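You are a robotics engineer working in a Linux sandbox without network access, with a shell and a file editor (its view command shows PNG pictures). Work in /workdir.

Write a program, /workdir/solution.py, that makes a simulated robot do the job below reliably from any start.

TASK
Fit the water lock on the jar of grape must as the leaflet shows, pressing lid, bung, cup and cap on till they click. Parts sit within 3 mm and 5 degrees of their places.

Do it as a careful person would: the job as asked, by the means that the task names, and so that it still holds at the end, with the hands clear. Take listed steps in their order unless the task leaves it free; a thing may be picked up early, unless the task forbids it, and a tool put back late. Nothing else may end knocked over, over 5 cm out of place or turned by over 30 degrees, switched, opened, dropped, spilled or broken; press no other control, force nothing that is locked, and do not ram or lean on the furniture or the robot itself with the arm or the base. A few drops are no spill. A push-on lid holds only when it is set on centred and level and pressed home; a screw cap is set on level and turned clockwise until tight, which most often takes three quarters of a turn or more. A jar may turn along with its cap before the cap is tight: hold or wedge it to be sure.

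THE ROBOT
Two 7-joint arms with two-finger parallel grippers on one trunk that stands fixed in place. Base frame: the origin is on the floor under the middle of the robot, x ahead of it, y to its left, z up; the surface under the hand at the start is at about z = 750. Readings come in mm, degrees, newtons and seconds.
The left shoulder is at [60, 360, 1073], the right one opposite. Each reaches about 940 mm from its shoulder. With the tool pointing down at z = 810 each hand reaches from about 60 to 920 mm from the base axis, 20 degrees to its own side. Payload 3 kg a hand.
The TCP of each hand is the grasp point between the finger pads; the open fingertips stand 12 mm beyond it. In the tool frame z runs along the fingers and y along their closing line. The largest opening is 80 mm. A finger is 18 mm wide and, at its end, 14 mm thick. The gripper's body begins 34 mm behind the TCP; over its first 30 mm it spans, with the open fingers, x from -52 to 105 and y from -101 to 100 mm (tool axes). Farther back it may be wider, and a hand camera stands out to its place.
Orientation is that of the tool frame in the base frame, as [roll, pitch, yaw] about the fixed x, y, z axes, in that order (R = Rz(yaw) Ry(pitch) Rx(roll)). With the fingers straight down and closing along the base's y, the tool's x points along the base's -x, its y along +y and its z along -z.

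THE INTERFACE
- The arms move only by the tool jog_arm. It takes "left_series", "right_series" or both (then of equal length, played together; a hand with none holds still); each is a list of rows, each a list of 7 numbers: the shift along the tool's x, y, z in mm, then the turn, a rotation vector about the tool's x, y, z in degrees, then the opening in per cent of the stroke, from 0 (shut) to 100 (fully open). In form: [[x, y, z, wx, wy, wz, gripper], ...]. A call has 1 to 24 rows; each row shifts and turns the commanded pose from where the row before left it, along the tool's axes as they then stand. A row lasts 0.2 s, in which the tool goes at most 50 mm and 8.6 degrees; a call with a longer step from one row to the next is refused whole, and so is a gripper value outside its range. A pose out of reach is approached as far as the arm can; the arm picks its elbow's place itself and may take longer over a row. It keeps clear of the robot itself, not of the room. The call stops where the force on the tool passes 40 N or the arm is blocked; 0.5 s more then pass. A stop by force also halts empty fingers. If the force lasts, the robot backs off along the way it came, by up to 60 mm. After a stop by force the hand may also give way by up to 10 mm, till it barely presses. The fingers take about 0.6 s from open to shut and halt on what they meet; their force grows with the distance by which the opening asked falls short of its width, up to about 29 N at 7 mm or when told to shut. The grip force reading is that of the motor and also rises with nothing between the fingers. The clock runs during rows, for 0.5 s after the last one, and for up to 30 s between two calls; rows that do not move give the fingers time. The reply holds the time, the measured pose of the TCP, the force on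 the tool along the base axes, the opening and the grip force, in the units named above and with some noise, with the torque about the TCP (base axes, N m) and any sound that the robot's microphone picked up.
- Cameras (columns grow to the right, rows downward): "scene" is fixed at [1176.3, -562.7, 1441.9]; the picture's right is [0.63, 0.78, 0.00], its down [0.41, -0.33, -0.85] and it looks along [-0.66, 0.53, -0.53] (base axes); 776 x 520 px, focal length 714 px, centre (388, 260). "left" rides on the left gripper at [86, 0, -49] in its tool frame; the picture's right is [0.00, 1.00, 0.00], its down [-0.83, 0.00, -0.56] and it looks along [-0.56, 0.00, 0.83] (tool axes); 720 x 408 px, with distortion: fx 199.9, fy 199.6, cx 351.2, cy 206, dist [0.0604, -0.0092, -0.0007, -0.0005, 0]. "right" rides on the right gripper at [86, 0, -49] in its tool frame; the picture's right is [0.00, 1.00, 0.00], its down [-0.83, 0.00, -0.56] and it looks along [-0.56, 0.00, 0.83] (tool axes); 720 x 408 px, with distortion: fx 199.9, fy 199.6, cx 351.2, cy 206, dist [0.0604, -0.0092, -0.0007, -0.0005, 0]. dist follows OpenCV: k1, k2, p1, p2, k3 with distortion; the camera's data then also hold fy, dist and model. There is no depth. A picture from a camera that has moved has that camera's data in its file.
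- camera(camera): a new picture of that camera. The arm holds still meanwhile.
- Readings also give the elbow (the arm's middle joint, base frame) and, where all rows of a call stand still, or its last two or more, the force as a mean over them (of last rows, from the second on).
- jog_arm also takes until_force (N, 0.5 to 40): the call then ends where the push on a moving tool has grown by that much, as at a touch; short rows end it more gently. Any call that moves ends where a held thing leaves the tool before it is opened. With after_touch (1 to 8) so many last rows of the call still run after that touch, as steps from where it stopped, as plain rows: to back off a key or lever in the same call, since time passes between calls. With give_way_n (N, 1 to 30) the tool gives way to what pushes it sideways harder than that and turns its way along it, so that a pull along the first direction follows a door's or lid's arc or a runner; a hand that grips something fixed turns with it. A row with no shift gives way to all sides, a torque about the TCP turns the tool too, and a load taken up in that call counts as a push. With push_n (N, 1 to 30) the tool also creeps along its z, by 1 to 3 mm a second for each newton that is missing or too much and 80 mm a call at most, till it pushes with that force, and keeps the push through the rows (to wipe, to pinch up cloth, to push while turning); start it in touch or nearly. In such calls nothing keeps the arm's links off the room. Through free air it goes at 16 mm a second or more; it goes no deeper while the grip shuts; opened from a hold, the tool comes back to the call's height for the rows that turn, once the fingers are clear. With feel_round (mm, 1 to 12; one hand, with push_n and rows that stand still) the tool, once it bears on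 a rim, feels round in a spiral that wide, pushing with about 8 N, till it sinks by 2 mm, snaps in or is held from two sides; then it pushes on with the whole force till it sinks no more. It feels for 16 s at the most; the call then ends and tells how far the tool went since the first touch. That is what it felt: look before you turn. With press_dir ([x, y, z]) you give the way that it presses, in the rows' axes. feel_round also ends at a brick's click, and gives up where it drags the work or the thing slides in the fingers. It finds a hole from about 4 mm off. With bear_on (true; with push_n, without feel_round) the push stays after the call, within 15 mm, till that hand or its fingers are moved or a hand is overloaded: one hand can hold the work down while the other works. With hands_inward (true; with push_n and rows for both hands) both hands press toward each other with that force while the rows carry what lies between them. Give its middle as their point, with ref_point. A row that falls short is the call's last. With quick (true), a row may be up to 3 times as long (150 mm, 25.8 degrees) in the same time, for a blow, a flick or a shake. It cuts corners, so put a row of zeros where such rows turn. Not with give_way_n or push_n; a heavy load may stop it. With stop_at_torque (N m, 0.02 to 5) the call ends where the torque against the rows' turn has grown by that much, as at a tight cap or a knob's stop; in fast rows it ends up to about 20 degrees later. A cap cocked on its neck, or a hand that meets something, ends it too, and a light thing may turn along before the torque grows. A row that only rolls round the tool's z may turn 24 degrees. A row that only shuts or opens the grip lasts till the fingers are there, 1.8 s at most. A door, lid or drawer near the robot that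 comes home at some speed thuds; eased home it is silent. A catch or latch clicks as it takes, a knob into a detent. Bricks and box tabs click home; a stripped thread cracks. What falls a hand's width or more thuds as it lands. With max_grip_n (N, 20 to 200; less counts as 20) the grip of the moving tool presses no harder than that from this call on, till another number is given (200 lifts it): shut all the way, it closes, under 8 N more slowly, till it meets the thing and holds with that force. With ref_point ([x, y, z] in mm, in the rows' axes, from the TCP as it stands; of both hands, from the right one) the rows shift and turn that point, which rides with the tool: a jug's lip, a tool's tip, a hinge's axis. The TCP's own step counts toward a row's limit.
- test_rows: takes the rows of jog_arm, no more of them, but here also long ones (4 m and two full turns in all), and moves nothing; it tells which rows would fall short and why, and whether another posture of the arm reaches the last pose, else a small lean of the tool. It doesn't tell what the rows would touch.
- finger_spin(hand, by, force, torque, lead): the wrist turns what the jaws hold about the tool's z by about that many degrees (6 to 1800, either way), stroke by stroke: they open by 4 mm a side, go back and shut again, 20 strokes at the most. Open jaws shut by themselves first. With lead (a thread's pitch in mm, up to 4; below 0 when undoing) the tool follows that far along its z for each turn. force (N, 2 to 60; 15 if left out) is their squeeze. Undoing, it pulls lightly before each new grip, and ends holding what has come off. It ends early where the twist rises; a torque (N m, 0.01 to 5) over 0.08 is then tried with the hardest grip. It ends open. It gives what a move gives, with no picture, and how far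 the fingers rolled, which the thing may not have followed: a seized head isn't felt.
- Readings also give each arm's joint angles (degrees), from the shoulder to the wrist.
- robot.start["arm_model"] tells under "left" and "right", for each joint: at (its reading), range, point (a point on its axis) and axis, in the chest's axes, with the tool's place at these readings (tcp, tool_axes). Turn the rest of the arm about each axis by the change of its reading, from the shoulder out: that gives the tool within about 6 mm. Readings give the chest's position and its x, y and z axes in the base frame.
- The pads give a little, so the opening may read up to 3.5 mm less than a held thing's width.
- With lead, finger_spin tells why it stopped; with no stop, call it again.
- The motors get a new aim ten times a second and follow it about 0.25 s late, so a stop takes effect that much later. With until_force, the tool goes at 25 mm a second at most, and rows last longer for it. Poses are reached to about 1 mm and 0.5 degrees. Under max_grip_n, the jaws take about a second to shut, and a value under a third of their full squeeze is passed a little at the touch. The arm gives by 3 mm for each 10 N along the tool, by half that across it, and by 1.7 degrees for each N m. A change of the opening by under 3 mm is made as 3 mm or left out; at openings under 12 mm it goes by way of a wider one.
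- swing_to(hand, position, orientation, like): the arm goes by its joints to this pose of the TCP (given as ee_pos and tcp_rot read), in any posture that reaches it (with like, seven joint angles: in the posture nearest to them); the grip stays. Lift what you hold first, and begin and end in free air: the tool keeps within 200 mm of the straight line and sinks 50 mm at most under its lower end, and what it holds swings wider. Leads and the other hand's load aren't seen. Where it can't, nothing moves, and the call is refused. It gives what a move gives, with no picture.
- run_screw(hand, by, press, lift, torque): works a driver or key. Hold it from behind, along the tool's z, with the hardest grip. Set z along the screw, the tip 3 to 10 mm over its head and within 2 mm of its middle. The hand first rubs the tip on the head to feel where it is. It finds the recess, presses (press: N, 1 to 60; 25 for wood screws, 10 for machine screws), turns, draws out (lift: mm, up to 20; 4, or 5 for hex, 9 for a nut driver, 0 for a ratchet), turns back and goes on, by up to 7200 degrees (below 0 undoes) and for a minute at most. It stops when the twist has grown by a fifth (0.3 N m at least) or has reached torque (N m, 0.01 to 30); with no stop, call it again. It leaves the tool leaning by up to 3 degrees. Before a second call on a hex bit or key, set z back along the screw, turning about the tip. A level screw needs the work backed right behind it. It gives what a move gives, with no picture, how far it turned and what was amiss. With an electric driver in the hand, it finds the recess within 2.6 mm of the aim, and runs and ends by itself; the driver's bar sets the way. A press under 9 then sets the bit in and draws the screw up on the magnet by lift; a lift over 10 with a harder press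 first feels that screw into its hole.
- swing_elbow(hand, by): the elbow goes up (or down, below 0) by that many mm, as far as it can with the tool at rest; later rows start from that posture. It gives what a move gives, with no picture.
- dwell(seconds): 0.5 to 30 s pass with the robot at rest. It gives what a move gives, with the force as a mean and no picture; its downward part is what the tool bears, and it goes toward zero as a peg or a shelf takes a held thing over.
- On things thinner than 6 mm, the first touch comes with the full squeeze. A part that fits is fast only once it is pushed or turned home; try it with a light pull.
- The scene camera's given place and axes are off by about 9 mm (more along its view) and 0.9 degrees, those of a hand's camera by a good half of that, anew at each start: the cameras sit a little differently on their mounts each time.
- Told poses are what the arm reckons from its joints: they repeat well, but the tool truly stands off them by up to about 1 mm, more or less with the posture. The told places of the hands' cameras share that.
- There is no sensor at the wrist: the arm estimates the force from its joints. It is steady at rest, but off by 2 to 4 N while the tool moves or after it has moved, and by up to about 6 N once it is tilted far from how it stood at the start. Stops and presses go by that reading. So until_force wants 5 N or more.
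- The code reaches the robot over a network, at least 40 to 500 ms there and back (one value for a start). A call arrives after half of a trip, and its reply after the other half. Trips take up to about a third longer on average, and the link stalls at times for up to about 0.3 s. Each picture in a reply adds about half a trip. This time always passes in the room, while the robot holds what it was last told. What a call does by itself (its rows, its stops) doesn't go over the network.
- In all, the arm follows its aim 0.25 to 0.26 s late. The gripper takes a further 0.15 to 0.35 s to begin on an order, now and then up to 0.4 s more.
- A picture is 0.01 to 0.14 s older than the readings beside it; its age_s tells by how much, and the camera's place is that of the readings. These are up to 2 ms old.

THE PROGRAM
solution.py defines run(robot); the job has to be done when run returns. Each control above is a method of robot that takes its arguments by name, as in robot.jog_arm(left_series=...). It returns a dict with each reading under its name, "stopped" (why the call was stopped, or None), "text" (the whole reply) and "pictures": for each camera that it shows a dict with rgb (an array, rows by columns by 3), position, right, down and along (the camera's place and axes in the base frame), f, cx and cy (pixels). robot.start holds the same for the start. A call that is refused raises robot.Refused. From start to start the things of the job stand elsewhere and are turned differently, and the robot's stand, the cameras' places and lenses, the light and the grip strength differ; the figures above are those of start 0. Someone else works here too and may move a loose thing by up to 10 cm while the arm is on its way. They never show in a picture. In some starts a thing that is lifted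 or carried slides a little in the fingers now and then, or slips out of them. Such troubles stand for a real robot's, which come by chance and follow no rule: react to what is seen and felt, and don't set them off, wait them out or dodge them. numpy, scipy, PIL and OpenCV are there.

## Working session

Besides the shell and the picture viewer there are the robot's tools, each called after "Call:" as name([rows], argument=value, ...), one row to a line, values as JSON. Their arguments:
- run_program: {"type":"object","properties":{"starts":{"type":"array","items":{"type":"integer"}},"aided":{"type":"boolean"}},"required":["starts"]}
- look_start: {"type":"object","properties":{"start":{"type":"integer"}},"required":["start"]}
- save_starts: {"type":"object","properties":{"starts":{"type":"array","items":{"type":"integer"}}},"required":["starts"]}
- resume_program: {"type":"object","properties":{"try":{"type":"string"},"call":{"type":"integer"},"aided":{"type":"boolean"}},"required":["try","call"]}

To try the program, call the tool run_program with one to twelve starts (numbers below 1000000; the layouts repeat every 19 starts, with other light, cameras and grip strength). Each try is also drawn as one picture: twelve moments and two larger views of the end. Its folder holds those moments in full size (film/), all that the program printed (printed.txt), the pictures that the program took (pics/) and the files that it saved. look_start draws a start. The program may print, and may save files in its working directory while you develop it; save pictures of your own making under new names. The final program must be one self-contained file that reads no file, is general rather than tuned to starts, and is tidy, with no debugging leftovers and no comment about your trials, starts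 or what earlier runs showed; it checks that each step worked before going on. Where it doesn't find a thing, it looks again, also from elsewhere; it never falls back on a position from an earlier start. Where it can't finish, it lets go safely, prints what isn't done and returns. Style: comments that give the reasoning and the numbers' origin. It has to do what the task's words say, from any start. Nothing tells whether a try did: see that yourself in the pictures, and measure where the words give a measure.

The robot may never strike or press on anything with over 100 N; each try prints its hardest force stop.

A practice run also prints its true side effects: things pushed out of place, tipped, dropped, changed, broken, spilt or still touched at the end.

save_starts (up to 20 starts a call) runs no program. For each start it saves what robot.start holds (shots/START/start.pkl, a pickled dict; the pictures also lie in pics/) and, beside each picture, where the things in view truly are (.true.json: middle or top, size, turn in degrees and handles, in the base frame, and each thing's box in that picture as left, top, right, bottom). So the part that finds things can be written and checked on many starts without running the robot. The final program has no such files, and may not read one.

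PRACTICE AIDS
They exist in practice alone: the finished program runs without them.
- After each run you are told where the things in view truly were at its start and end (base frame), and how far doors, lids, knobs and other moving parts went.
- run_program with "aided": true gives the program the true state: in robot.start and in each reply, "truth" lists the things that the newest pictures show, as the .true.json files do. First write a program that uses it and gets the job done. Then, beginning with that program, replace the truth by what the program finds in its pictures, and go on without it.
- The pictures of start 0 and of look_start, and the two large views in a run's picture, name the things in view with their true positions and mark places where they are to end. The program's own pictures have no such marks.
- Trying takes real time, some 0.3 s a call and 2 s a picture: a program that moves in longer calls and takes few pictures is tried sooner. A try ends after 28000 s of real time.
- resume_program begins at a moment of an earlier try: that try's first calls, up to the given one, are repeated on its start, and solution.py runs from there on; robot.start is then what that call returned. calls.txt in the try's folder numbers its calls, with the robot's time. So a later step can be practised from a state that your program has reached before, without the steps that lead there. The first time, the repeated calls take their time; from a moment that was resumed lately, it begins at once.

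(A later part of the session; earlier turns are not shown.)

```bash
cd /workdir/dev; cat p4.py p7.py
```

```text
# -------------------------------------------------------------------------------------- motion


class Trouble(Exception):
    """A step did not go as planned; the text says what was seen or felt."""


class Balls:
    """An obstacle made of balls: the arm that is not at work."""
    name = "other arm"

    def __init__(self, centres, radii):
        self.centres, self.radii = centres, radii

    def distance(self, points):
        squares = (np.sum(points ** 2, -1)[..., None] - 2 * points @ self.centres.T
                   + np.sum(self.centres ** 2, -1))
        return (np.sqrt(squares.clip(0)) - self.radii).min(-1)


class Driver:
    """Moves the arms and keeps the newest readings."""
    OPEN = 80.0
    # Elbow up and the hand high beside its own shoulder, out of the other arm's way.
    PARKED = np.array([-14.0, -18, 0, 122, 0, 76, -14])

    def __init__(self, robot):
        self.robot, self.now = robot, robot.start
        self.arms = {hand: Arm(hand, robot.start) for hand in HANDS}
        self.asked = {hand: min(self.gap(hand), self.OPEN) for hand in HANDS}
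        self.load = dict.fromkeys(HANDS)         # the held part, posed in the tool frame
        self.clicks = 0

    # -- readings
    def tool(self, hand):
        rotation = Rotation.from_euler("xyz", self.now[hand + "_tcp_rot"], degrees=True)
        return pose(rotation.as_matrix(), self.now[hand + "_ee_pos"])

    def joints(self, hand):
        return np.array(self.now[hand + "_joint angles"])

    def gap(self, hand):
        return self.now[hand + "_finger_gap"]

    def force(self, hand):
        return np.array(self.now[hand + "_wrist_force"])

    def call(self, control, **arguments):
        """Use one of the robot's controls, and keep its readings and what it heard."""
        try:
            reply = getattr(self.robot, control)(**arguments)
        except self.robot.Refused as refusal:
            raise Trouble(f"{control} was refused: {refusal}") from None
        if "left_ee_pos" in reply:
            self.now = reply
        # A part snaps as it goes home and pops if it comes out again.
        heard = "".join(line for line in reply["text"].splitlines() if line.startswith("heard"))
        self.clicks += heard.count("snap") - heard.count("pop")
        return reply

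    # -- what is free
    def idle_arm(self, hand, parked=False):
        q = self.PARKED if parked else self.joints(other(hand))
        T, centres, radii = self.arms[other(hand)].balls(q[None])
        gripper = np.array([(0, y, z, 55) for y in (-60, 0, 60) for z in (-20, -80, -140)]
                           + [(85, 0, -60, 40), (0, 0, -200, 55), (0, 0, -250, 55)], float)
        return Balls(np.vstack([centres[0], apply(T[0], gripper[:, :3])]),
                     np.r_[radii, gripper[:, 3]] + 15)

    @staticmethod
    def hand_room(hand, tools, things, gap, load=None):
        """Clearance of the hand, and of what it holds, at these tool poses."""
        balls = [hand_balls(hand), finger_balls(gap)]
        if load is not None:
            balls.append(load.balls())
            balls[-1][:, :3] = apply(load.T, balls[-1][:, :3])
        balls = np.vstack(balls)
        return clearance(apply(tools, balls[:, :3]), balls[:, 3], things)

    def link_room(self, hand, q, things):
        """Clearance of the arm's links, less 8 mm as the arm picks its own elbow place."""
        _, centres, radii = self.arms[hand].balls(q)
        return clearance(centres, radii + 8, things)

    def postures(self, hand, goals, things):
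        """The easiest clear posture for each tool pose, and its cost (inf where there is none)."""
        arm = self.arms[hand]
        swivels = (0, -45, 45, 80)
        seeds = np.vstack([arm.seeds(goals, swivel) for swivel in swivels])
        q, met = arm.solve(np.tile(goals, (len(swivels), 1, 1)), seeds, 30, 0.15)
        cost = self.posture_cost(hand, q, met, things) + 0.3 * np.abs(q[:, 2]) / 45
        q, cost = q.reshape(len(swivels), -1, 7), cost.reshape(len(swivels), -1)
        best, each = cost.argmin(0), np.arange(len(goals))
        return q[best, each], cost[best, each]

    def posture_cost(self, hand, q, met, things):
        room = self.link_room(hand, q, things + [self.idle_arm(hand, parked=True)])
        cost = self.arms[hand].strain(q) + np.clip(1 - room / 25, 0, 1)
        # Under 40 degrees of bend the elbow is near its stretched, singular posture.
        return np.where(met & (room > 0) & (q[:, 3] > 40), cost, np.inf)

    def follow(self, hand, q, waypoints, things):
        """Postures after straight moves through batches of tool poses, and the worst cost."""
        worst = np.zeros(len(q))
        for goals in waypoints:
            q, met = self.arms[hand].solve(goals, q, 8)
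            worst = np.maximum(worst, self.posture_cost(hand, q, met, things))
        return q, worst

    # -- moves
    def jog(self, hand, rows, **options):
        for first in range(0, len(rows), 24):
            series = {hand + "_series": [[float(v) for v in row] for row in rows[first:first + 24]]}
            stopped = self.call("jog_arm", **series, **options)["stopped"]
            if stopped:
                return stopped
        return None

    def still(self, hand, count):
        return [[0, 0, 0, 0, 0, 0, self.asked[hand] / self.OPEN * 100]] * count

    def line(self, hand, goal, step=25.0, **options):
        """Go straight to a tool pose in rows of so many mm; gives why it stopped, if it did."""
        here = self.tool(hand)
        mm, degrees = gap_between(here, goal)
        way = np.concatenate([here[None], blend(here, goal, int(max(mm / step, degrees / 5)) + 1)])
        steps = inv(way[:-1]) @ way[1:]
        turns = Rotation.from_matrix(steps[:, :3, :3]).as_rotvec(degrees=True)
        opening = self.still(hand, 1)[0][6]
        return self.jog(hand, [[*s[:3, 3], *w, opening] for s, w in zip(steps, turns)], **options)

    def settle(self, hand, goal, within=0.35):
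        """Go to a tool pose in free air and work off what the joints' friction leaves over."""
        for _ in range(4):
            mm, degrees = gap_between(self.tool(hand), goal)
            if mm < within and degrees < 0.4:
                return
            if self.line(hand, goal):
                break
        if gap_between(self.tool(hand), goal)[0] > 2.5:
            raise Trouble(f"the {hand} hand did not reach its pose")

    def jaws(self, hand, gap):
        self.asked[hand] = min(gap, self.OPEN)
        self.jog(hand, self.still(hand, 1))
        self.jog(hand, self.still(hand, 1))      # the pads spring back, and the reading with them

    def press(self, hand, newtons, rows, **options):
        """Push straight down with a force while so many rows pass."""
        down = (-Z @ self.tool(hand)[:3, :3]).tolist()
        self.jog(hand, self.still(hand, rows), push_n=newtons, press_dir=down, **options)

    def way_room(self, hand, corners, things):
        """Clearances along a way that runs straight in the joints from corner to corner."""
        q = np.vstack([np.linspace(a, b, int(np.abs(b - a).max() / 1.5) + 2)
                       for a, b in zip(corners, corners[1:])])
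        things = things + [self.idle_arm(hand)]
        tools = self.arms[hand].forward(q)[0]
        return np.minimum(self.link_room(hand, q, things),
                          self.hand_room(hand, tools, things, self.gap(hand), self.load[hand]))

    def find_way(self, hand, goal, things):
        """Corners of a clear way to a posture: straight, else over raised or random ones."""
        arm, here = self.arms[hand], self.joints(hand)
        random = np.random.default_rng(0)

        def raised(q, by):
            T = arm.forward(q[None])[0][0]
            inward = unit((arm.shoulder - T[:3, 3]) * [1, 1, 0])
            return arm.solve(moved(T, by * (Z + 0.2 * inward))[None], q)[0][0]

        def ways():
            yield []
            for a, b in ((0, 60), (60, 0), (130, 0), (0, 130), (130, 60), (60, 130), (220, 60),
                         (60, 220), (250, 250)):
                yield [raised(q, by) for q, by in ((here, a), (goal, b)) if by]
            for _ in range(60):
                a, b = (raised(q, random.uniform(0, 250)) for q in (here, goal))
                middle = (a + b) / 2 + random.normal(0, 15, 7) - [0, 15, 0, 0, 0, 0, 0]
                yield [a, np.clip(middle, arm.low + 10, arm.high - 10), b]

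        best, best_score = None, -np.inf
        for between in ways():
            corners = [here] + between + [goal]
            room = self.way_room(hand, corners, things)
            # Wanted: 25 mm all the way, but no more than the ends have close to the ends.
            ramp = 2.0 * np.arange(len(room)) - 2
            wanted = np.minimum(25, np.minimum(room[0] + ramp, room[-1] + ramp[::-1]))
            score = (room - wanted).min()
            if score >= 0:
                return corners
            if score > best_score and room.min() >= min(6, room[0] - 1, room[-1] - 1):
                best, best_score = corners, score
        if best is None:
            raise Trouble(f"the {hand} arm has no clear way")
        return best

    def travel(self, hand, goal, things):
        """Swing the arm to a posture through free air."""
        corners = self.find_way(hand, goal, things)
        for a, b in zip(corners, corners[1:]):
            # Short legs keep each swing close to the way that was checked.
            legs = int((np.abs(b - a) / [35, 35, 45, 35, 60, 45, 100]).max()) + 1
            for q in np.linspace(a, b, legs + 1)[1:]:
                T = self.arms[hand].forward(q[None])[0][0]
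                angles = Rotation.from_matrix(T[:3, :3]).as_euler("xyz", degrees=True)
                stopped = self.call("swing_to", hand=hand, position=T[:3, 3].tolist(),
                                    orientation=angles.tolist(), like=q.tolist())["stopped"]
                if stopped:
                    raise Trouble(f"a swing of the {hand} arm stopped: {stopped}")

    def park(self, hand, things):
        if np.abs(self.joints(hand) - self.PARKED).max() > 6:
            self.travel(hand, self.PARKED, things)

    def bring(self, hand, goal, things):
        """Park the other arm, then swing this one to a posture."""
        self.park(other(hand), things)
        self.travel(hand, goal, things)


# ------------------------------------------------------------------------------ choosing grasps

APPROACH = 55.0              # the hand comes straight down, and goes straight up, this far

# Grips are tool poses in the part's frame; lean is the tool's tilt against the part's axis.
Grips = namedtuple("Grips", "poses leans costs")
Hold = namedtuple("Hold", "cost hand grip lean tool opening above")


def some(grips, which):
    return Grips(*(values[which] for values in grips))


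def cheapest_per(groups, costs):
    """Index of the least finite cost in each group; groups has a row of keys for each cost."""
    order = np.argsort(costs)[:np.isfinite(costs).sum()]
    return order[np.unique(groups[order], axis=0, return_index=True)[1]]


def want(room, least, enough):
    """A cost of 1 at the least room that will do, 0 with enough, and no way with less."""
    return np.where(room < least, np.inf, ramp(room, enough, least) ** 2)


def all_grips(name):
    """Every way to close the jaws across a part's band, short of the roll round its axis."""
    radius, low, high, least, wanted = BAND[name]
    lean, across, up = (a.ravel() for a in np.meshgrid(
        np.arange(-170, 181, 10), np.arange(-9, 10, 3), np.arange(low - 9, high + 10, 1.5)))
    poses = pose(tool_down(0, lean)[:, :3, :3], np.outer(across, X) + np.outer(up, Z))
    line = apply(inv(poses), np.outer(np.arange(low + 0.25, high, 0.5), Z))
    # The pads are 18 x 21 mm; their outer 2 mm are left for errors.
    on_pad = (np.abs(line[..., 0]) < FINGER_HALF - 2) & (np.abs(line[..., 2] - 2) < 9)
    off_middle = np.sum(on_pad * np.abs(line[..., 0]), 1) / on_pad.sum(1).clip(1)
    grips = Grips(poses, lean, want(on_pad.sum(1) / 2, least, wanted) + off_middle / 8)
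    grips = some(grips, np.isfinite(grips.costs))
    room = Driver.hand_room("left", moved(grips.poses, 1000 * Z), [Round(name, shift(1000 * Z))],
                            2 * radius + 8)
    return some(grips._replace(costs=grips.costs + want(room, 1.5, 3)), room >= 1.5)


def seating_grips(name, seat, stack):
    """The grips with which the hand stays clear of the stack when the part is on its seat."""
    grips = all_grips(name)
    grips = some(grips, (grips.leans >= -40) & (grips.leans <= 80))
    room = np.minimum(*(Driver.hand_room("left", seat.T @ grips.poses, stack, 2 * BAND[name][0] + more)
                        for more in (0, 12)))
    # Straight grips press best, and with a lean under 0 the part hides its seat from the camera.
    costs = grips.costs + want(room, 1.5, 3) + (grips.leans / np.where(grips.leans < 0, 25, 50)) ** 2
    if name == "bell":
        costs += ramp(room, 12, 0)             # the more room there is, the less far it will drop
    return some(grips._replace(costs=costs), np.isfinite(costs))


def holds(driver, hand, part, grips, things):
    """For each lean, the best of these grips with which a hand can take or leave the part."""
    width = 2 * BAND[part.name][0]
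    rolls = np.arange(0, 360, 15)
    which, roll = (a.ravel() for a in np.meshgrid(np.arange(len(grips.poses)), rolls))
    tools = part.T @ turn(Z, roll) @ grips.poses[which]
    floors = [thing for thing in things if thing.name == "board"]
    others = [thing for thing in things if thing.name != "board"]

    # First only the fingertips' corners against the ground, as that is quick.
    corners = np.array([(x, s * (width / 2 + y), FINGER_TIP) for x in (-FINGER_HALF, FINGER_HALF)
                        for s in (-1, 1) for y in (0, 20)])
    costs = grips.costs[which] + want(clearance(apply(tools, corners), 0, floors), 1.8, 3.5)
    costs[tools[:, 2, 2] > -0.1] = np.inf
    groups = np.column_stack([grips.leans[which], roll, grips.poses[which, 2, 3] // 7])
    keep = cheapest_per(groups, costs)
    which, tools, groups, costs = which[keep], tools[keep], groups[keep], costs[keep]

    # The open jaws share the room there is between the part and its neighbours.
    way = [moved(tools, up * Z) for up in (0, 15, 35, APPROACH)]
    body = hand_balls(hand)
    costs += 2 * want(np.min([clearance(apply(T, body[:, :3]), body[:, 3], things) for T in way], 0), 1, 12)
    openings, margins, room = width + np.array([7, 12, 18, 26]), [], np.inf
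    for opening in (width + 2, *openings):
        balls = finger_balls(opening)
        centres = np.hstack([apply(T, balls[:, :3]) for T in way[:2]])
        radii = np.tile(balls[:, 3], 2)
        on_ground = clearance(centres, radii, floors) < 0.5
        room = np.minimum(room, np.where(on_ground, -1, clearance(centres + 100 * Z, radii, [
            thing.at(moved(thing.T, 100 * Z)) for thing in others])))
        margins.append(np.minimum(room, (opening - width) / 2))
    margins = np.array(margins[1:])
    costs += 2 * want(margins.max(0), 1.0, 8)
    keep = cheapest_per(groups[:, :2], costs)
    if not len(keep):
        return []

    q, effort = driver.postures(hand, tools[keep], things)
    above, worst = driver.follow(hand, q, [T[keep] for T in way[2:]], things)
    costs = costs[keep] + np.maximum(effort, worst)
    return [Hold(costs[i], hand, which[keep[i]], groups[keep[i], 0], tools[keep[i]],
                 openings[margins[:, keep[i]].argmax()], above[i])
            for i in cheapest_per(groups[keep, :1], costs)]


def carries(driver, takes, grips, goal, things):
    """(cost, take, leave) for those holds on a part with which it can be left at the goal."""
    found = []
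    for hand in HANDS:
        own = {take.lean: take for take in takes if take.hand == hand}
        if own:
            used = some(grips, [take.grip for take in own.values()])
            found += [(own[leave.lean].cost + leave.cost, own[leave.lean], leave) for leave in
                      holds(driver, hand, goal, used._replace(costs=0 * used.costs), things)]
    return sorted(found, key=lambda carry: carry[0])
```

```bash
cd /workdir/dev; cat p5.py p6.py
```

```text
# ------------------------------------------------------------------------------------ pictures


def chroma_of(rgb):
    """log(R / G) and log(B / G): free of brightness, and a colour cast only shifts them."""
    logs = np.log(rgb + 6)
    return logs[..., ::2] - logs[..., 1:2]


def ramp(value, zero, one):
    return np.clip((value - zero) / (one - zero), 0, 1)


class Lens:
    """What is learnt about one camera: how it truly sits on its mount, and its colour cast."""

    def __init__(self):
        self.error = np.eye(4)                  # the true camera in the told camera's frame
        # A hand camera is off by some 4 mm across its view, twice that along it, and 0.6 degrees.
        self.information = np.diag(1 / np.r_[4, 4, 8, np.radians([0.6] * 3)] ** 2)
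        self.table_colour = None


class View:
    """One picture with its camera.  Cameras have x to the right, y down and z along the view."""

    def __init__(self, picture, lens, tool=None, gap=80.0):
        self.rgb = picture["rgb"].astype(np.float32)
        self.smooth = cv2.GaussianBlur(self.rgb, (0, 0), 0.7)
        self.size = np.array(self.rgb.shape[1::-1])
        axes = np.column_stack([picture[key] for key in ("right", "down", "along")])
        self.told = pose(Rotation.from_matrix(axes).as_matrix(), picture["position"])
        self.focal = np.array([picture["f"], picture.get("fy", picture["f"])])
        self.centre = np.array([picture["cx"], picture["cy"]])
        self.dist = np.array(picture.get("dist", np.zeros(5)), float)
        self.lens, self.tool, self.gap = lens, tool, gap
        self.drift = np.eye(4)                  # the arm's own small error in this one posture
        self.load = []                          # what the hand holds, once that is measured
        self.cache = {}

    @property
    def camera(self):
        return self.told @ self.drift @ self.lens.error

    @property
    def eye(self):
        return self.camera[:3, 3]

    def holding(self, part):
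        """A held part in the base frame.  A soft one is squashed between the pads as far as the
        opening tells; the pads' own give is some 1.7 mm of that."""
        squash = min(1, (self.gap + 1.7) / (2 * BAND[part.name][0]))
        return part.at(self.tool @ np.diag([1, squash, 1, 1]) @ part.T)

    def to_pixels(self, p):
        """Pixels of points in the camera's frame (OpenCV's lens model)."""
        k1, k2, p1, p2, k3 = self.dist
        x, y = np.moveaxis(p[..., :2] / np.maximum(p[..., 2:], 1e-3), -1, 0)
        r2 = x * x + y * y
        # The model folds back far outside the picture, so it is cut off there.
        radial = np.where(r2 < 4.5, 1 + r2 * (k1 + r2 * (k2 + r2 * k3)), 2)
        bent = np.stack([x * radial + 2 * p1 * x * y + p2 * (r2 + 2 * x * x),
                         y * radial + 2 * p2 * x * y + p1 * (r2 + 2 * y * y)], -1)
        return np.clip(self.centre + self.focal * bent, -3000, 3000)

    def project(self, points):
        return self.to_pixels(apply(inv(self.camera), points))

    def rays(self, pixels):
        K = np.array([[self.focal[0], 0, self.centre[0]], [0, self.focal[1], self.centre[1]], Z])
        flat = cv2.undistortPoints(np.array(pixels, float).reshape(-1, 1, 2), K, self.dist)[:, 0]
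        return unit(np.column_stack([flat, np.ones(len(flat))])) @ self.camera[:3, :3].T

    def on_level(self, pixels, z):
        """Where the pixels' rays meet a level plane."""
        rays = self.rays(pixels)
        return self.eye + rays * ((z - self.eye[2]) / np.minimum(rays[:, 2], -1e-3))[:, None]

    def sample(self, image, pixels):
        """The image between its pixels; 0 outside."""
        flat = pixels.reshape(-1, 2).astype(np.float32)
        padded = np.pad(flat, ((0, -len(flat) % 512 or 512), (0, 0))).reshape(-1, 512, 2)
        values = cv2.remap(image, padded, None, cv2.INTER_LINEAR)
        return values.reshape(-1, *image.shape[2:])[:len(flat)].reshape(
            pixels.shape[:-1] + image.shape[2:])

    def free(self):
        """1 where the picture shows more than its border and the hand's own fingers and body."""
        if "free" not in self.cache:
            mask = np.zeros(self.rgb.shape[:2], np.uint8)
            mask[3:-3, 3:-3] = 1
            if self.tool is not None:
                g = self.gap / 2
                pieces = [[(x, y, -33) for x in (-30, 22) for y in (-102, 102)]
                          + [(22, y, -60) for y in (-102, 102)]]
                for s in (-1, 1):
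                    pieces.append([(x, s * y, z) for x in (-9, 9) for y in (g, g + 14) for z in (12, -8)])
                    pieces.append([(x, s * y, z) for x in (-10.5, 10.5) for y, z in (
                        (g + 4, -6), (g + 15, 0), (g + 27, -22), (g + 27, -36), (g + 3, -36))])
                for piece in pieces:
                    hull = cv2.convexHull(self.project(apply(self.tool, np.array(piece, float)))
                                          .round().astype(np.int32))
                    cv2.fillConvexPoly(mask, hull, 0)
                    cv2.polylines(mask, [hull], True, 0, 5)
            self.cache["free"] = mask.astype(np.float32)
        return self.cache["free"]

    def sees(self, points, things=(), grow=2.0):
        """Which points are in the picture and not behind the hand or one of the things."""
        seen = self.sample(self.free(), self.project(points)) > 0.9
        for thing in things:
            seen &= ~thing.hides(self.eye, points, grow)
        return seen

    def table_colour(self):
        """The median colour of the picture's bluish pixels, which the blue table outnumbers."""
        a, b = np.moveaxis(chroma_of(self.smooth), -1, 0)
        blue = (b - a > 0.2) & (b > 0) & (self.free() > 0) & (self.smooth[..., 1] > 40)
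        return np.median(self.smooth[blue], 0) if blue.any() else np.array([85.0, 120, 150])

    def colour(self):
        """Redness, blueness and log brightness of each pixel, all 0 for the table."""
        if "colour" not in self.cache:
            table = self.table_colour()
            cast = table if self.lens.table_colour is None else self.lens.table_colour
            bright = np.log((self.smooth.sum(-1) + 18) / (table.sum() + 18))
            self.cache["colour"] = (*np.moveaxis(chroma_of(self.smooth) - chroma_of(cast), -1, 0), bright)
        return self.cache["colour"]

    def tint(self, name):
        """How well each pixel has a thing's colour, 0 to 1.

        Measured (redness, blueness): table (0, 0), lid and paper (0.23, -0.18), wood (0.41, -0.48),
        must (0.65, 0.03), bung (1.2, -0.31), cap (-0.5, -0.74), bell (-0.25, 0.4), the clear cup
        (0.11, -0.09) over the table and (0.22, -0.2) over wood.  The limits lie between these."""
        if name not in self.cache:
            a, b, bright = self.colour()
            self.cache[name] = {
                "jar": lambda: ramp(a, 0.36, 0.48) * ramp(a, 0.95, 0.8) * ramp(b, -0.2, -0.08)
                * ramp(bright, -0.7, -0.5),
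                "bung": lambda: ramp(a, 0.72, 0.92) * ramp(a + b, 0.3, 0.5),
                "cap": lambda: ramp(-a - b, 0.3, 0.6) * ramp(-b, 0.15, 0.35),
                "bell": lambda: ramp(b - 0.5 * a, 0.17, 0.32) * ramp(a, 0.2, 0.1),
                "lid": lambda: ramp(np.hypot(a - 0.24, b + 0.2), 0.15, 0.08) * ramp(bright, -1.3, -0.9),
                "cup": lambda: ramp(a - b, 0.06, 0.17) * ramp(a - b, 0.76, 0.54)
                * ramp(np.abs(a + b), 0.18, 0.09) * ramp(bright, -0.7, -0.4),
                "board": lambda: ramp(np.hypot(a - 0.45, b + 0.5), 0.3, 0.18),
                "table": lambda: ramp(np.hypot(a, b), 0.22, 0.12) * ramp(bright, -0.9, -0.6),
                "hole": lambda: ramp(cv2.GaussianBlur(bright, (0, 0), 4) - bright, 0.2, 0.5),
                "leaflet": lambda: ramp(np.hypot(a - 0.25, b + 0.19), 0.16, 0.09),
            }[name]().astype(np.float32)
        return self.cache[name]


# -------------------------------------------------------------------------- fitting the models


def match_edges(view, thing, things, reach):
    """Look for a thing's edges within reach pixels of where its pose puts them.

    Gives the visible edge points, their normals in the picture, how far along its normal each
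    edge was found, how much each find counts (0 for none), and which points lie on the outline."""
    eye, focal = view.eye, view.focal[0]
    mm_per_pixel = np.linalg.norm(thing.middle - eye) / focal
    points, along, inset, dark = thing.edges(eye, np.clip(2.5 * mm_per_pixel, 1.5, 5))
    keep = view.sees(points, [t for t in things if t is not thing], 1.5 * mm_per_pixel)
    keep &= ~thing.hides(eye, points, -0.2)
    points, along, inset, dark = points[keep], along[keep], inset[keep], dark[keep]
    if not len(points):
        return points, np.zeros((0, 2)), np.zeros(0), np.zeros(0), np.zeros(0, bool)
    pixels = view.project(points)
    tangent = unit(view.project(points + 0.3 * along) - pixels)
    normal = tangent[:, ::-1] * [1, -1]
    # Rays that pass the point on either side tell whether it is on the outline, and which way in.
    ahead, behind = (thing.hides(eye, eye + 3000 * view.rays(pixels + s * normal)) for s in (1, -1))
    inward = np.where(dark, 0, ahead.astype(int) - behind)

    pixels = view.project(points + inset)
    offsets = np.arange(-reach - 5, reach + 5.1, 0.5)
    across = pixels[:, None] + offsets[:, None] * normal[:, None]
    profile = np.mean([view.sample(view.smooth, across + s * tangent[:, None]) for s in (-1, 0, 1)], 0)

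    def both_sides(values, by):
        return np.roll(values, by, 1), np.roll(values, -by, 1)

    step = np.subtract(*both_sides(profile, 1))
    # Shadows and highlights are grey steps, so a change of hue counts for more.
    strength = np.sqrt(np.mean(step ** 2, -1) + 2 * np.var(step, -1))
    grey = profile.mean(-1)
    line_width = 3 if thing.name == "jar" else 1.2
    sides = both_sides(grey, int(np.clip(round(line_width / mm_per_pixel + 3), 4, 8)))
    ridge = (np.mean(sides, 0) - grey) * (np.minimum(*sides) > grey + 2)
    strength = np.where(dark[:, None], ridge / 2, strength)
    tint = view.sample(view.tint(thing.name), across)
    contrast = -inward[:, None] * np.subtract(*both_sides(tint, 4))
    trust = np.where(inward[:, None] != 0, 0.15 + contrast.clip(0), 1)
    before, after = both_sides(strength, 1)
    peak = (strength >= before) & (strength > after) & (np.abs(offsets) <= reach) & (strength > 1.5)
    score = peak * np.sqrt(strength.clip(0, 25)) * trust * np.exp(-(offsets / reach) ** 2)
    i = np.arange(len(points)), score.argmax(1)
    bend = np.minimum(before[i] + after[i] - 2 * strength[i], -1e-6)
    found = offsets[i[1]] + np.clip(0.25 * (before[i] - after[i]) / bend, -0.25, 0.25)
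    weight = (score[i] > 0) * ramp(strength[i], 1, 5) * np.minimum(1, 0.25 + trust[i])
    outline = (inward != 0) | dark
    # Inner edges have one colour on both sides and are easily mixed up: they only fine-tune.
    return points, normal, found, weight * np.where(outline, 1, 0.4 * (reach < 3)), outline


class Guess:
    """Things that move as one in a fit, and how far (mm, degrees) they may be from their poses.

    The poses of held things are in the tool frame."""

    def __init__(self, things, mm, degrees, held=False):
        self.things, self.held = list(things), held
        self.pivot = things[0].middle
        self.information = np.diag(1 / np.r_[np.broadcast_to(mm, 3),
                                             np.radians(np.broadcast_to(degrees, 3))] ** 2)
        self.change = np.zeros(6)
        self.seen, self.agreement = 0, 0.0      # outline points in view; the share that fit

    def seen_in(self, view):
        return [view.holding(thing) for thing in self.things] if self.held else self.things

    def step(self, change):
        pivot = self.pivot + self.change[:3]
        motion = shift(pivot) @ small_motion(change) @ shift(-pivot)
        self.things = [t.at(motion @ t.T) for t in self.things]
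        self.change += change


def small_motion(change):
    return pose(Rotation.from_rotvec(change[3:]).as_matrix(), change[:3])


def fit(guesses, views, others=(), reaches=(5, 3, 2, 1.5), calibrate=False):
    """Move the guesses till their edges lie on those in the views (robust least squares).

    With calibrate, the cameras' mounting errors are found as well and kept for later fits.  That
    needs views from hands that are turned differently; each may be off by the arm's own error."""
    lenses = list({id(view.lens): view.lens for view in views}.values()) if calibrate else []
    drifting = list(views) if calibrate else []
    drift_information = np.diag(np.repeat([1 / 0.4, 1 / np.radians(0.06)], 3) ** 2)
    priors = ([g.information for g in guesses] + [lens.information for lens in lenses]
              + [drift_information] * len(drifting))
    prior = linalg.block_diag(*priors)
    total = np.concatenate([g.change for g in guesses] + [np.zeros(6 * len(lenses + drifting))])
    for reach in reaches:
        rows, misses, weights, tally = [], [], [], np.zeros((len(guesses), 2))
        for v, view in enumerate(views):
            shown = [g.seen_in(view) for g in guesses]
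            things = [*others, *view.load, *itertools.chain(*shown)]
            to_camera = inv(view.camera)
            for k, guess in enumerate(guesses):
                for thing in shown[k]:
                    points, normal, found, weight, outline = match_edges(view, thing, things, reach)
                    tally[k] += outline.sum(), np.sum(outline * weight * (np.abs(found) < 1))
                    p = apply(to_camera, points)
                    # How far each point slides along its normal for a mm along the camera's axes.
                    slide = np.column_stack([np.sum((view.to_pixels(p + 0.1 * axis) - view.to_pixels(p))
                                                    * normal, 1) / 0.1 for axis in (X, Y, Z)])
                    frame = to_camera @ view.tool if guess.held else to_camera
                    own = slide @ frame[:3, :3]
                    lever = apply(inv(frame), p) - guess.pivot - guess.change[:3]
                    J = np.zeros((len(p), len(priors), 6))
                    J[:, k] = np.hstack([own, np.cross(lever, own)])
                    if calibrate:
                        of_camera = -np.hstack([slide, np.cross(p, slide)])
                        J[:, len(guesses) + lenses.index(view.lens)] = of_camera
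                        J[:, len(guesses) + len(lenses) + v] = of_camera
                    rows.append(J.reshape(len(p), len(prior)))
                    misses.append(found)
                    weights.append(weight)
        J, miss, weight = np.vstack(rows), np.concatenate(misses), np.concatenate(weights)
        change = np.zeros(len(prior))
        for scale in np.geomspace(reach, max(0.4, reach / 4), 5):
            # An edge is found to 0.3 px, but neighbours err alike: each counts as 1 px.
            w = weight / (1 + ((miss - J @ change) / scale) ** 2) ** 1.5
            information = prior + J.T @ (J * w[:, None])
            change = np.linalg.solve(information, J.T @ (w * miss) - prior @ total)
        total += change
        changes = iter(change.reshape(-1, 6))
        for guess, (seen, agreed) in zip(guesses, tally):
            guess.step(next(changes))
            guess.seen, guess.agreement = seen, agreed / max(seen, 1)
        for lens in lenses:
            lens.error = lens.error @ small_motion(next(changes))
        for view in drifting:
            view.drift = view.drift @ small_motion(next(changes))
    # The models are not exact, so a camera is never taken as known better than this.
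    floor = np.diag(np.repeat([0.5, np.radians(0.1)], 3) ** 2)
    for k, lens in enumerate(lenses, len(guesses)):
        lens.information = inv(inv(information)[6 * k:6 * k + 6, 6 * k:6 * k + 6] + floor)




def track(things, views, others, degrees):
    """Fit things at rest to the newest of some close pictures, then to all of them, which tells
    the depth.  If the things have moved, the older pictures are struck off.  Gives both guesses."""
    newest = Guess(things, (3, 3, 2), degrees)
    fit([newest], views[-1:], others, (8, 5, 3, 2))
    if np.linalg.norm(newest.change[:3]) > 3:
        del views[:-1]
    every = Guess(newest.things, (3, 3, 2), degrees)
    fit([every], views, others, (3, 2, 1.5))
    return newest, every
# ------------------------------------------------------------------------------ finding things

MUST = BOARD + 107           # level of the must in the jar


def votes(name, views, things, points):
    """How well the points have a thing's colour, 0 to 1, in the views that see them."""
    flat = points.reshape(-1, 3)
    seen = np.array([view.sees(flat, things) for view in views])
    tint = np.array([view.sample(view.tint(name), view.project(flat)) for view in views])
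    return ((seen * tint).sum(0) / (seen.sum(0) + 0.3)).reshape(points.shape[:-1])


def slide(name, views, things, centre, half, cell, shapes):
    """Slide shapes over a square about the centre; gives the places and each shape's scores there.

    A shape is two sets of points: those that should have the thing's colour, those that shouldn't.
    Only on a thing itself do all views agree on its colour, so the votes are squared."""
    shapes = [[np.round(points / cell).astype(int) for points in shape] for shape in shapes]
    every = np.vstack([points for shape in shapes for points in shape])
    reach, levels, n = np.abs(every[:, :2]).max(), np.unique(every[:, 2]), int(half / cell)
    steps = np.arange(-n - reach, n + reach + 1) * cell
    grid = np.stack(np.meshgrid(centre[0] + steps, centre[1] + steps, levels * cell, indexing="ij"), -1)
    windows = np.lib.stride_tricks.sliding_window_view(
        votes(name, views, things, grid) ** 2, (2 * n + 1, 2 * n + 1), (0, 1))

    def mean(p):
        return windows[p[:, 0] + reach, p[:, 1] + reach, np.searchsorted(levels, p[:, 2])].mean(0)

    places = grid[reach:-reach, reach:-reach, 0].reshape(-1, 3) * [1, 1, 0]
    return places, np.array([(mean(inside) - mean(outside)).ravel() for inside, outside in shapes])


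def best_of(places, scores):
    shape, place = np.unravel_index(scores.argmax(), scores.shape)
    return shape, places[place], scores.max()


def find_jar(views, lidded):
    """The jar, by the pink disc of its must or by the lid on it; None if it is not seen."""
    name, z, radius = ("lid", BOARD + SEAT["lid"] + 13, 42) if lidded else ("jar", MUST, 50)
    _, place, score = best_of(*slide(name, views, [], (650, 0), 480, 5.0,
                                     [(disc(radius, z), ring(radius + 22, z))]))
    return Round("jar", shift(place + BOARD * Z)) if score > 0.2 else None


def find_board(views, things, near):
    def frame(grow):
        x, y = 130 + grow, 210 + grow
        return np.array([p for u in np.linspace(-0.9, 0.9, 9) for s in (-1, 1)
                         for p in ((u * x, s * y, BOARD), (s * x, u * y, BOARD))])

    turns = turn(Z, np.arange(-90, 90, 3))
    shape, place, score = best_of(*slide("board", views, things, near, 180, 4.0,
                                         [(apply(T, frame(-10)), apply(T, frame(10))) for T in turns]))
    return board_at(moved(turns[shape], place + TABLE * Z)) if score > 0.2 else None


def find_holder(views, things, board):
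    """The wooden peg on the board that the cup can stand in: a dark hole with wood all round."""
    top = BOARD + 28
    places, dark = slide("hole", views, things, board.middle, 220, 2.0, [(disc(3, top), ring(12, top))])
    likely = places[np.argsort(-dark[0])[:400]]
    wood = votes("board", views, things, likely[:, None] + ring(12, top)).mean(1)
    score = np.sort(dark[0])[::-1][:400] * (wood > 0.6)
    return Round("holder", shift(likely[score.argmax()] + BOARD * Z)) if score.max() > 0.1 else None


def find_leaflet(views, things, near):
    """The leaflet beside the board, by its white page and the bare table round that."""
    def page(u, y):
        return [-134 * u, y, TABLE + 265 * u]

    across = np.linspace(-195, 195, 9)
    inside = np.array([page(u, y) for u in (0.04, 0.25, 0.5) for y in across])
    outside = np.array([[14, y, TABLE] for y in across]
                       + [page(u, y) for u in (0.04, 0.25, 0.5) for y in (-226, 226)])
    turns = turn(Z, np.arange(0, 360, 4))
    shape, place, score = best_of(*slide("leaflet", views, things, near, 520, 8.0,
                                         [(apply(T, inside), apply(T, outside)) for T in turns]))
    return leaflet_at(moved(turns[shape], place + TABLE * Z)) if score > 0.2 else None


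# Leans of a part's axis from upright at which it can rest: standing, propped on the board's edge,
# lying, upside down.
LEANS = {"lid": (0, 10, 155, 180), "bung": (0, 18, 72, 90, 180), "cup": (0, 78, 90, 102, 180),
         "bell": (0, 72, 90), "cap": (0, 18)}


# The share of a part's outline that must be met in the pictures; the clear cup's edges are faint.
FOUND = {"lid": 0.55, "bung": 0.6, "cup": 0.42, "bell": 0.55, "cap": 0.6}


def resting_ways(name, leans, grounds):
    """The part in each way that it may rest, its middle over the origin."""
    ways = []
    for lean in leans:
        for yaw in np.linspace(0, 360, 1 + int(30 * np.sin(np.radians(lean))), endpoint=False):
            part = Round(name, turn(Z, yaw) @ turn(Y, lean))
            for ground in grounds:
                ways.append(part.at(moved(part.T, [*-part.middle[:2], ground - part.lowest()])))
    return ways


# A part's lean when it lies on flat ground, and the middle of the length on which it then bears.
LYING = {"bung": (72, 12), "cup": (90, 52), "bell": (90, 20)}


def laid(part, lean, ground):
    """The part turned the shortest way to a lean and set on level ground."""
    hinge = unit(np.cross(Z, part.axis) + 1e-9 * Y)
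    part = part.at(shift(part.middle) @ turn(hinge, lean - angle_between(part.axis, Z))
                   @ shift(-part.middle) @ part.T)
    return part.at(moved(part.T, (ground - part.lowest()) * Z))


def at_rest(part, board):
    """Where a part can only rest flat, that tells its lean and height better than pictures do."""
    lean = angle_between(part.axis, Z)
    if lean < 15 or lean > 174:
        flat, foot = 180 * (lean > 90), apply(part.T, ring(part.radius, part.height / 2))
    elif part.name in LYING and abs(lean - LYING[part.name][0]) < 8:
        flat, middle = LYING[part.name]
        foot = apply(part.T, np.outer([0, 2 * middle], Z))
        foot = np.linspace(*foot) if part.name != "cup" else np.linspace(*foot)[12:-12]
    else:
        return part
    outside = board.distance(np.vstack([foot.mean(0), foot]) * [1, 1, 0] + (BOARD - 4) * Z)
    ground = BOARD if outside[0] < -2 else TABLE if outside.min() > 0 else np.inf
    return laid(part, flat, ground) if abs(part.lowest() - ground) < 5 else part


def teeters(part, board):
    """Whether a part lies on the board with its weight within 8 mm of the edge."""
    if part.name not in LYING or abs(part.axis[2]) > 0.1 or part.lowest() < BOARD - 3:
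        return False
    weight = part.T[:3, 3] + LYING[part.name][1] * part.axis
    return board.distance(ring(8, BOARD - 4) + weight * [1, 1, 0]).max() > 0


def right_way_round(bell, views, things):
    """The bell's outline is the same both ways: its open end is the one that looks black."""
    body = bell.middle + bell.radius * unit(Z - bell.axis * bell.axis[2]) * (abs(bell.axis[2]) < 0.9)
    darkness = []
    for sign in (-1, 1):
        end = bell.middle + sign * bell.axis * bell.height / 2
        facing = [view for view in views if view.sees(np.array([end, body]), things).all()
                  and angle_between(view.eye - end, sign * bell.axis) < 72]
        # An open end is under half as bright as the wall; an end that is not seen counts between.
        darkness.append(np.median([np.diff(view.sample(view.colour()[2], view.project(
            np.array([end, body]))))[0] for view in facing] or [0.55]))
    flip = shift(bell.height * Z) @ turn(X, 180)
    return bell.at(bell.T @ flip) if darkness[1] > darkness[0] else bell


def find_near(ways, views, things, centre, half):
    """The part in one of these ways of resting near a place, by its colour and then its edges."""
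    name, size = ways[0].name, np.hypot(ways[0].radius, ways[0].height / 2)
    # Points spread evenly through the part: the best pose is the one that fills most of the patch.
    body = np.vstack([ring(0.8 * r, h, 1 + int(r * r / 20)) for _, r, h0, h1 in ways[0].tubes
                      for h in np.arange(h0 + 1.5, h1, 3)])
    spots, scores = slide(name, views, things, centre, half, 2.0,
                          [(apply(way.T, body), ring(size + 12, way.middle[2])) for way in ways])
    guesses = []
    for k in np.argsort(-scores.max(1)):
        way = ways[k].at(moved(ways[k].T, spots[scores[k].argmax()]))
        # The best few that differ in their lean or point well apart.
        if len(guesses) < 8 and not any(abs(way.axis[2] - g.things[0].axis[2]) < 1e-6 and
                                        angle_between(way.axis, g.things[0].axis) < 60
                                        for g in guesses):
            guesses.append(Guess([way], (5, 5, 3), 8))
    for guess in guesses:
        fit([guess], views, things, (4, 3, 2, 1.5))
    grounds = [way.lowest() for way in ways]
    resting = [g for g in guesses if min(grounds) - 4 < g.things[0].lowest() < max(grounds) + 5]
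    best = max(resting, key=lambda guess: guess.agreement * (guess.seen > 25), default=None)
    if best is None or best.agreement < FOUND[name] or best.seen <= 25:
        return None
    return right_way_round(best.things[0], views, things) if name == "bell" else best.things[0]


def find_part(name, views, things, near):
    """A loose part on the table or the board: the three best patches of its colour are tried."""
    ways = resting_ways(name, LEANS[name], (TABLE, (TABLE + BOARD) / 2, BOARD))
    size = np.hypot(ways[0].radius, ways[0].height / 2)
    places, (score,) = slide(name, views, things, near, 440, 4.0, [
        (disc(0.8 * ways[0].radius, BOARD + 12), ring(size + 12, BOARD + 12))])
    for _ in range(3):
        patch = places[score.argmax()]
        if score.max() < 0.1:
            break
        score[np.linalg.norm(places - patch, axis=1) < 40] = 0
        part = find_near(ways, views, things, patch, 26)
        if part:
            return part
    return None


def find_perched(name, views, stack):
    """A part that has come to rest on the stack: anywhere from its seat to the top, or on the lid."""
    top = max(thing.T[2, 3] + thing.height for thing in stack)
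    grounds = list(np.linspace(BOARD + SEAT[name], top, 5)) + [BOARD + SEAT["lid"] + 13]
    return find_near(resting_ways(name, (0, 15, 35, 72, 90), grounds), views, stack, stack[0].middle, 44)
```

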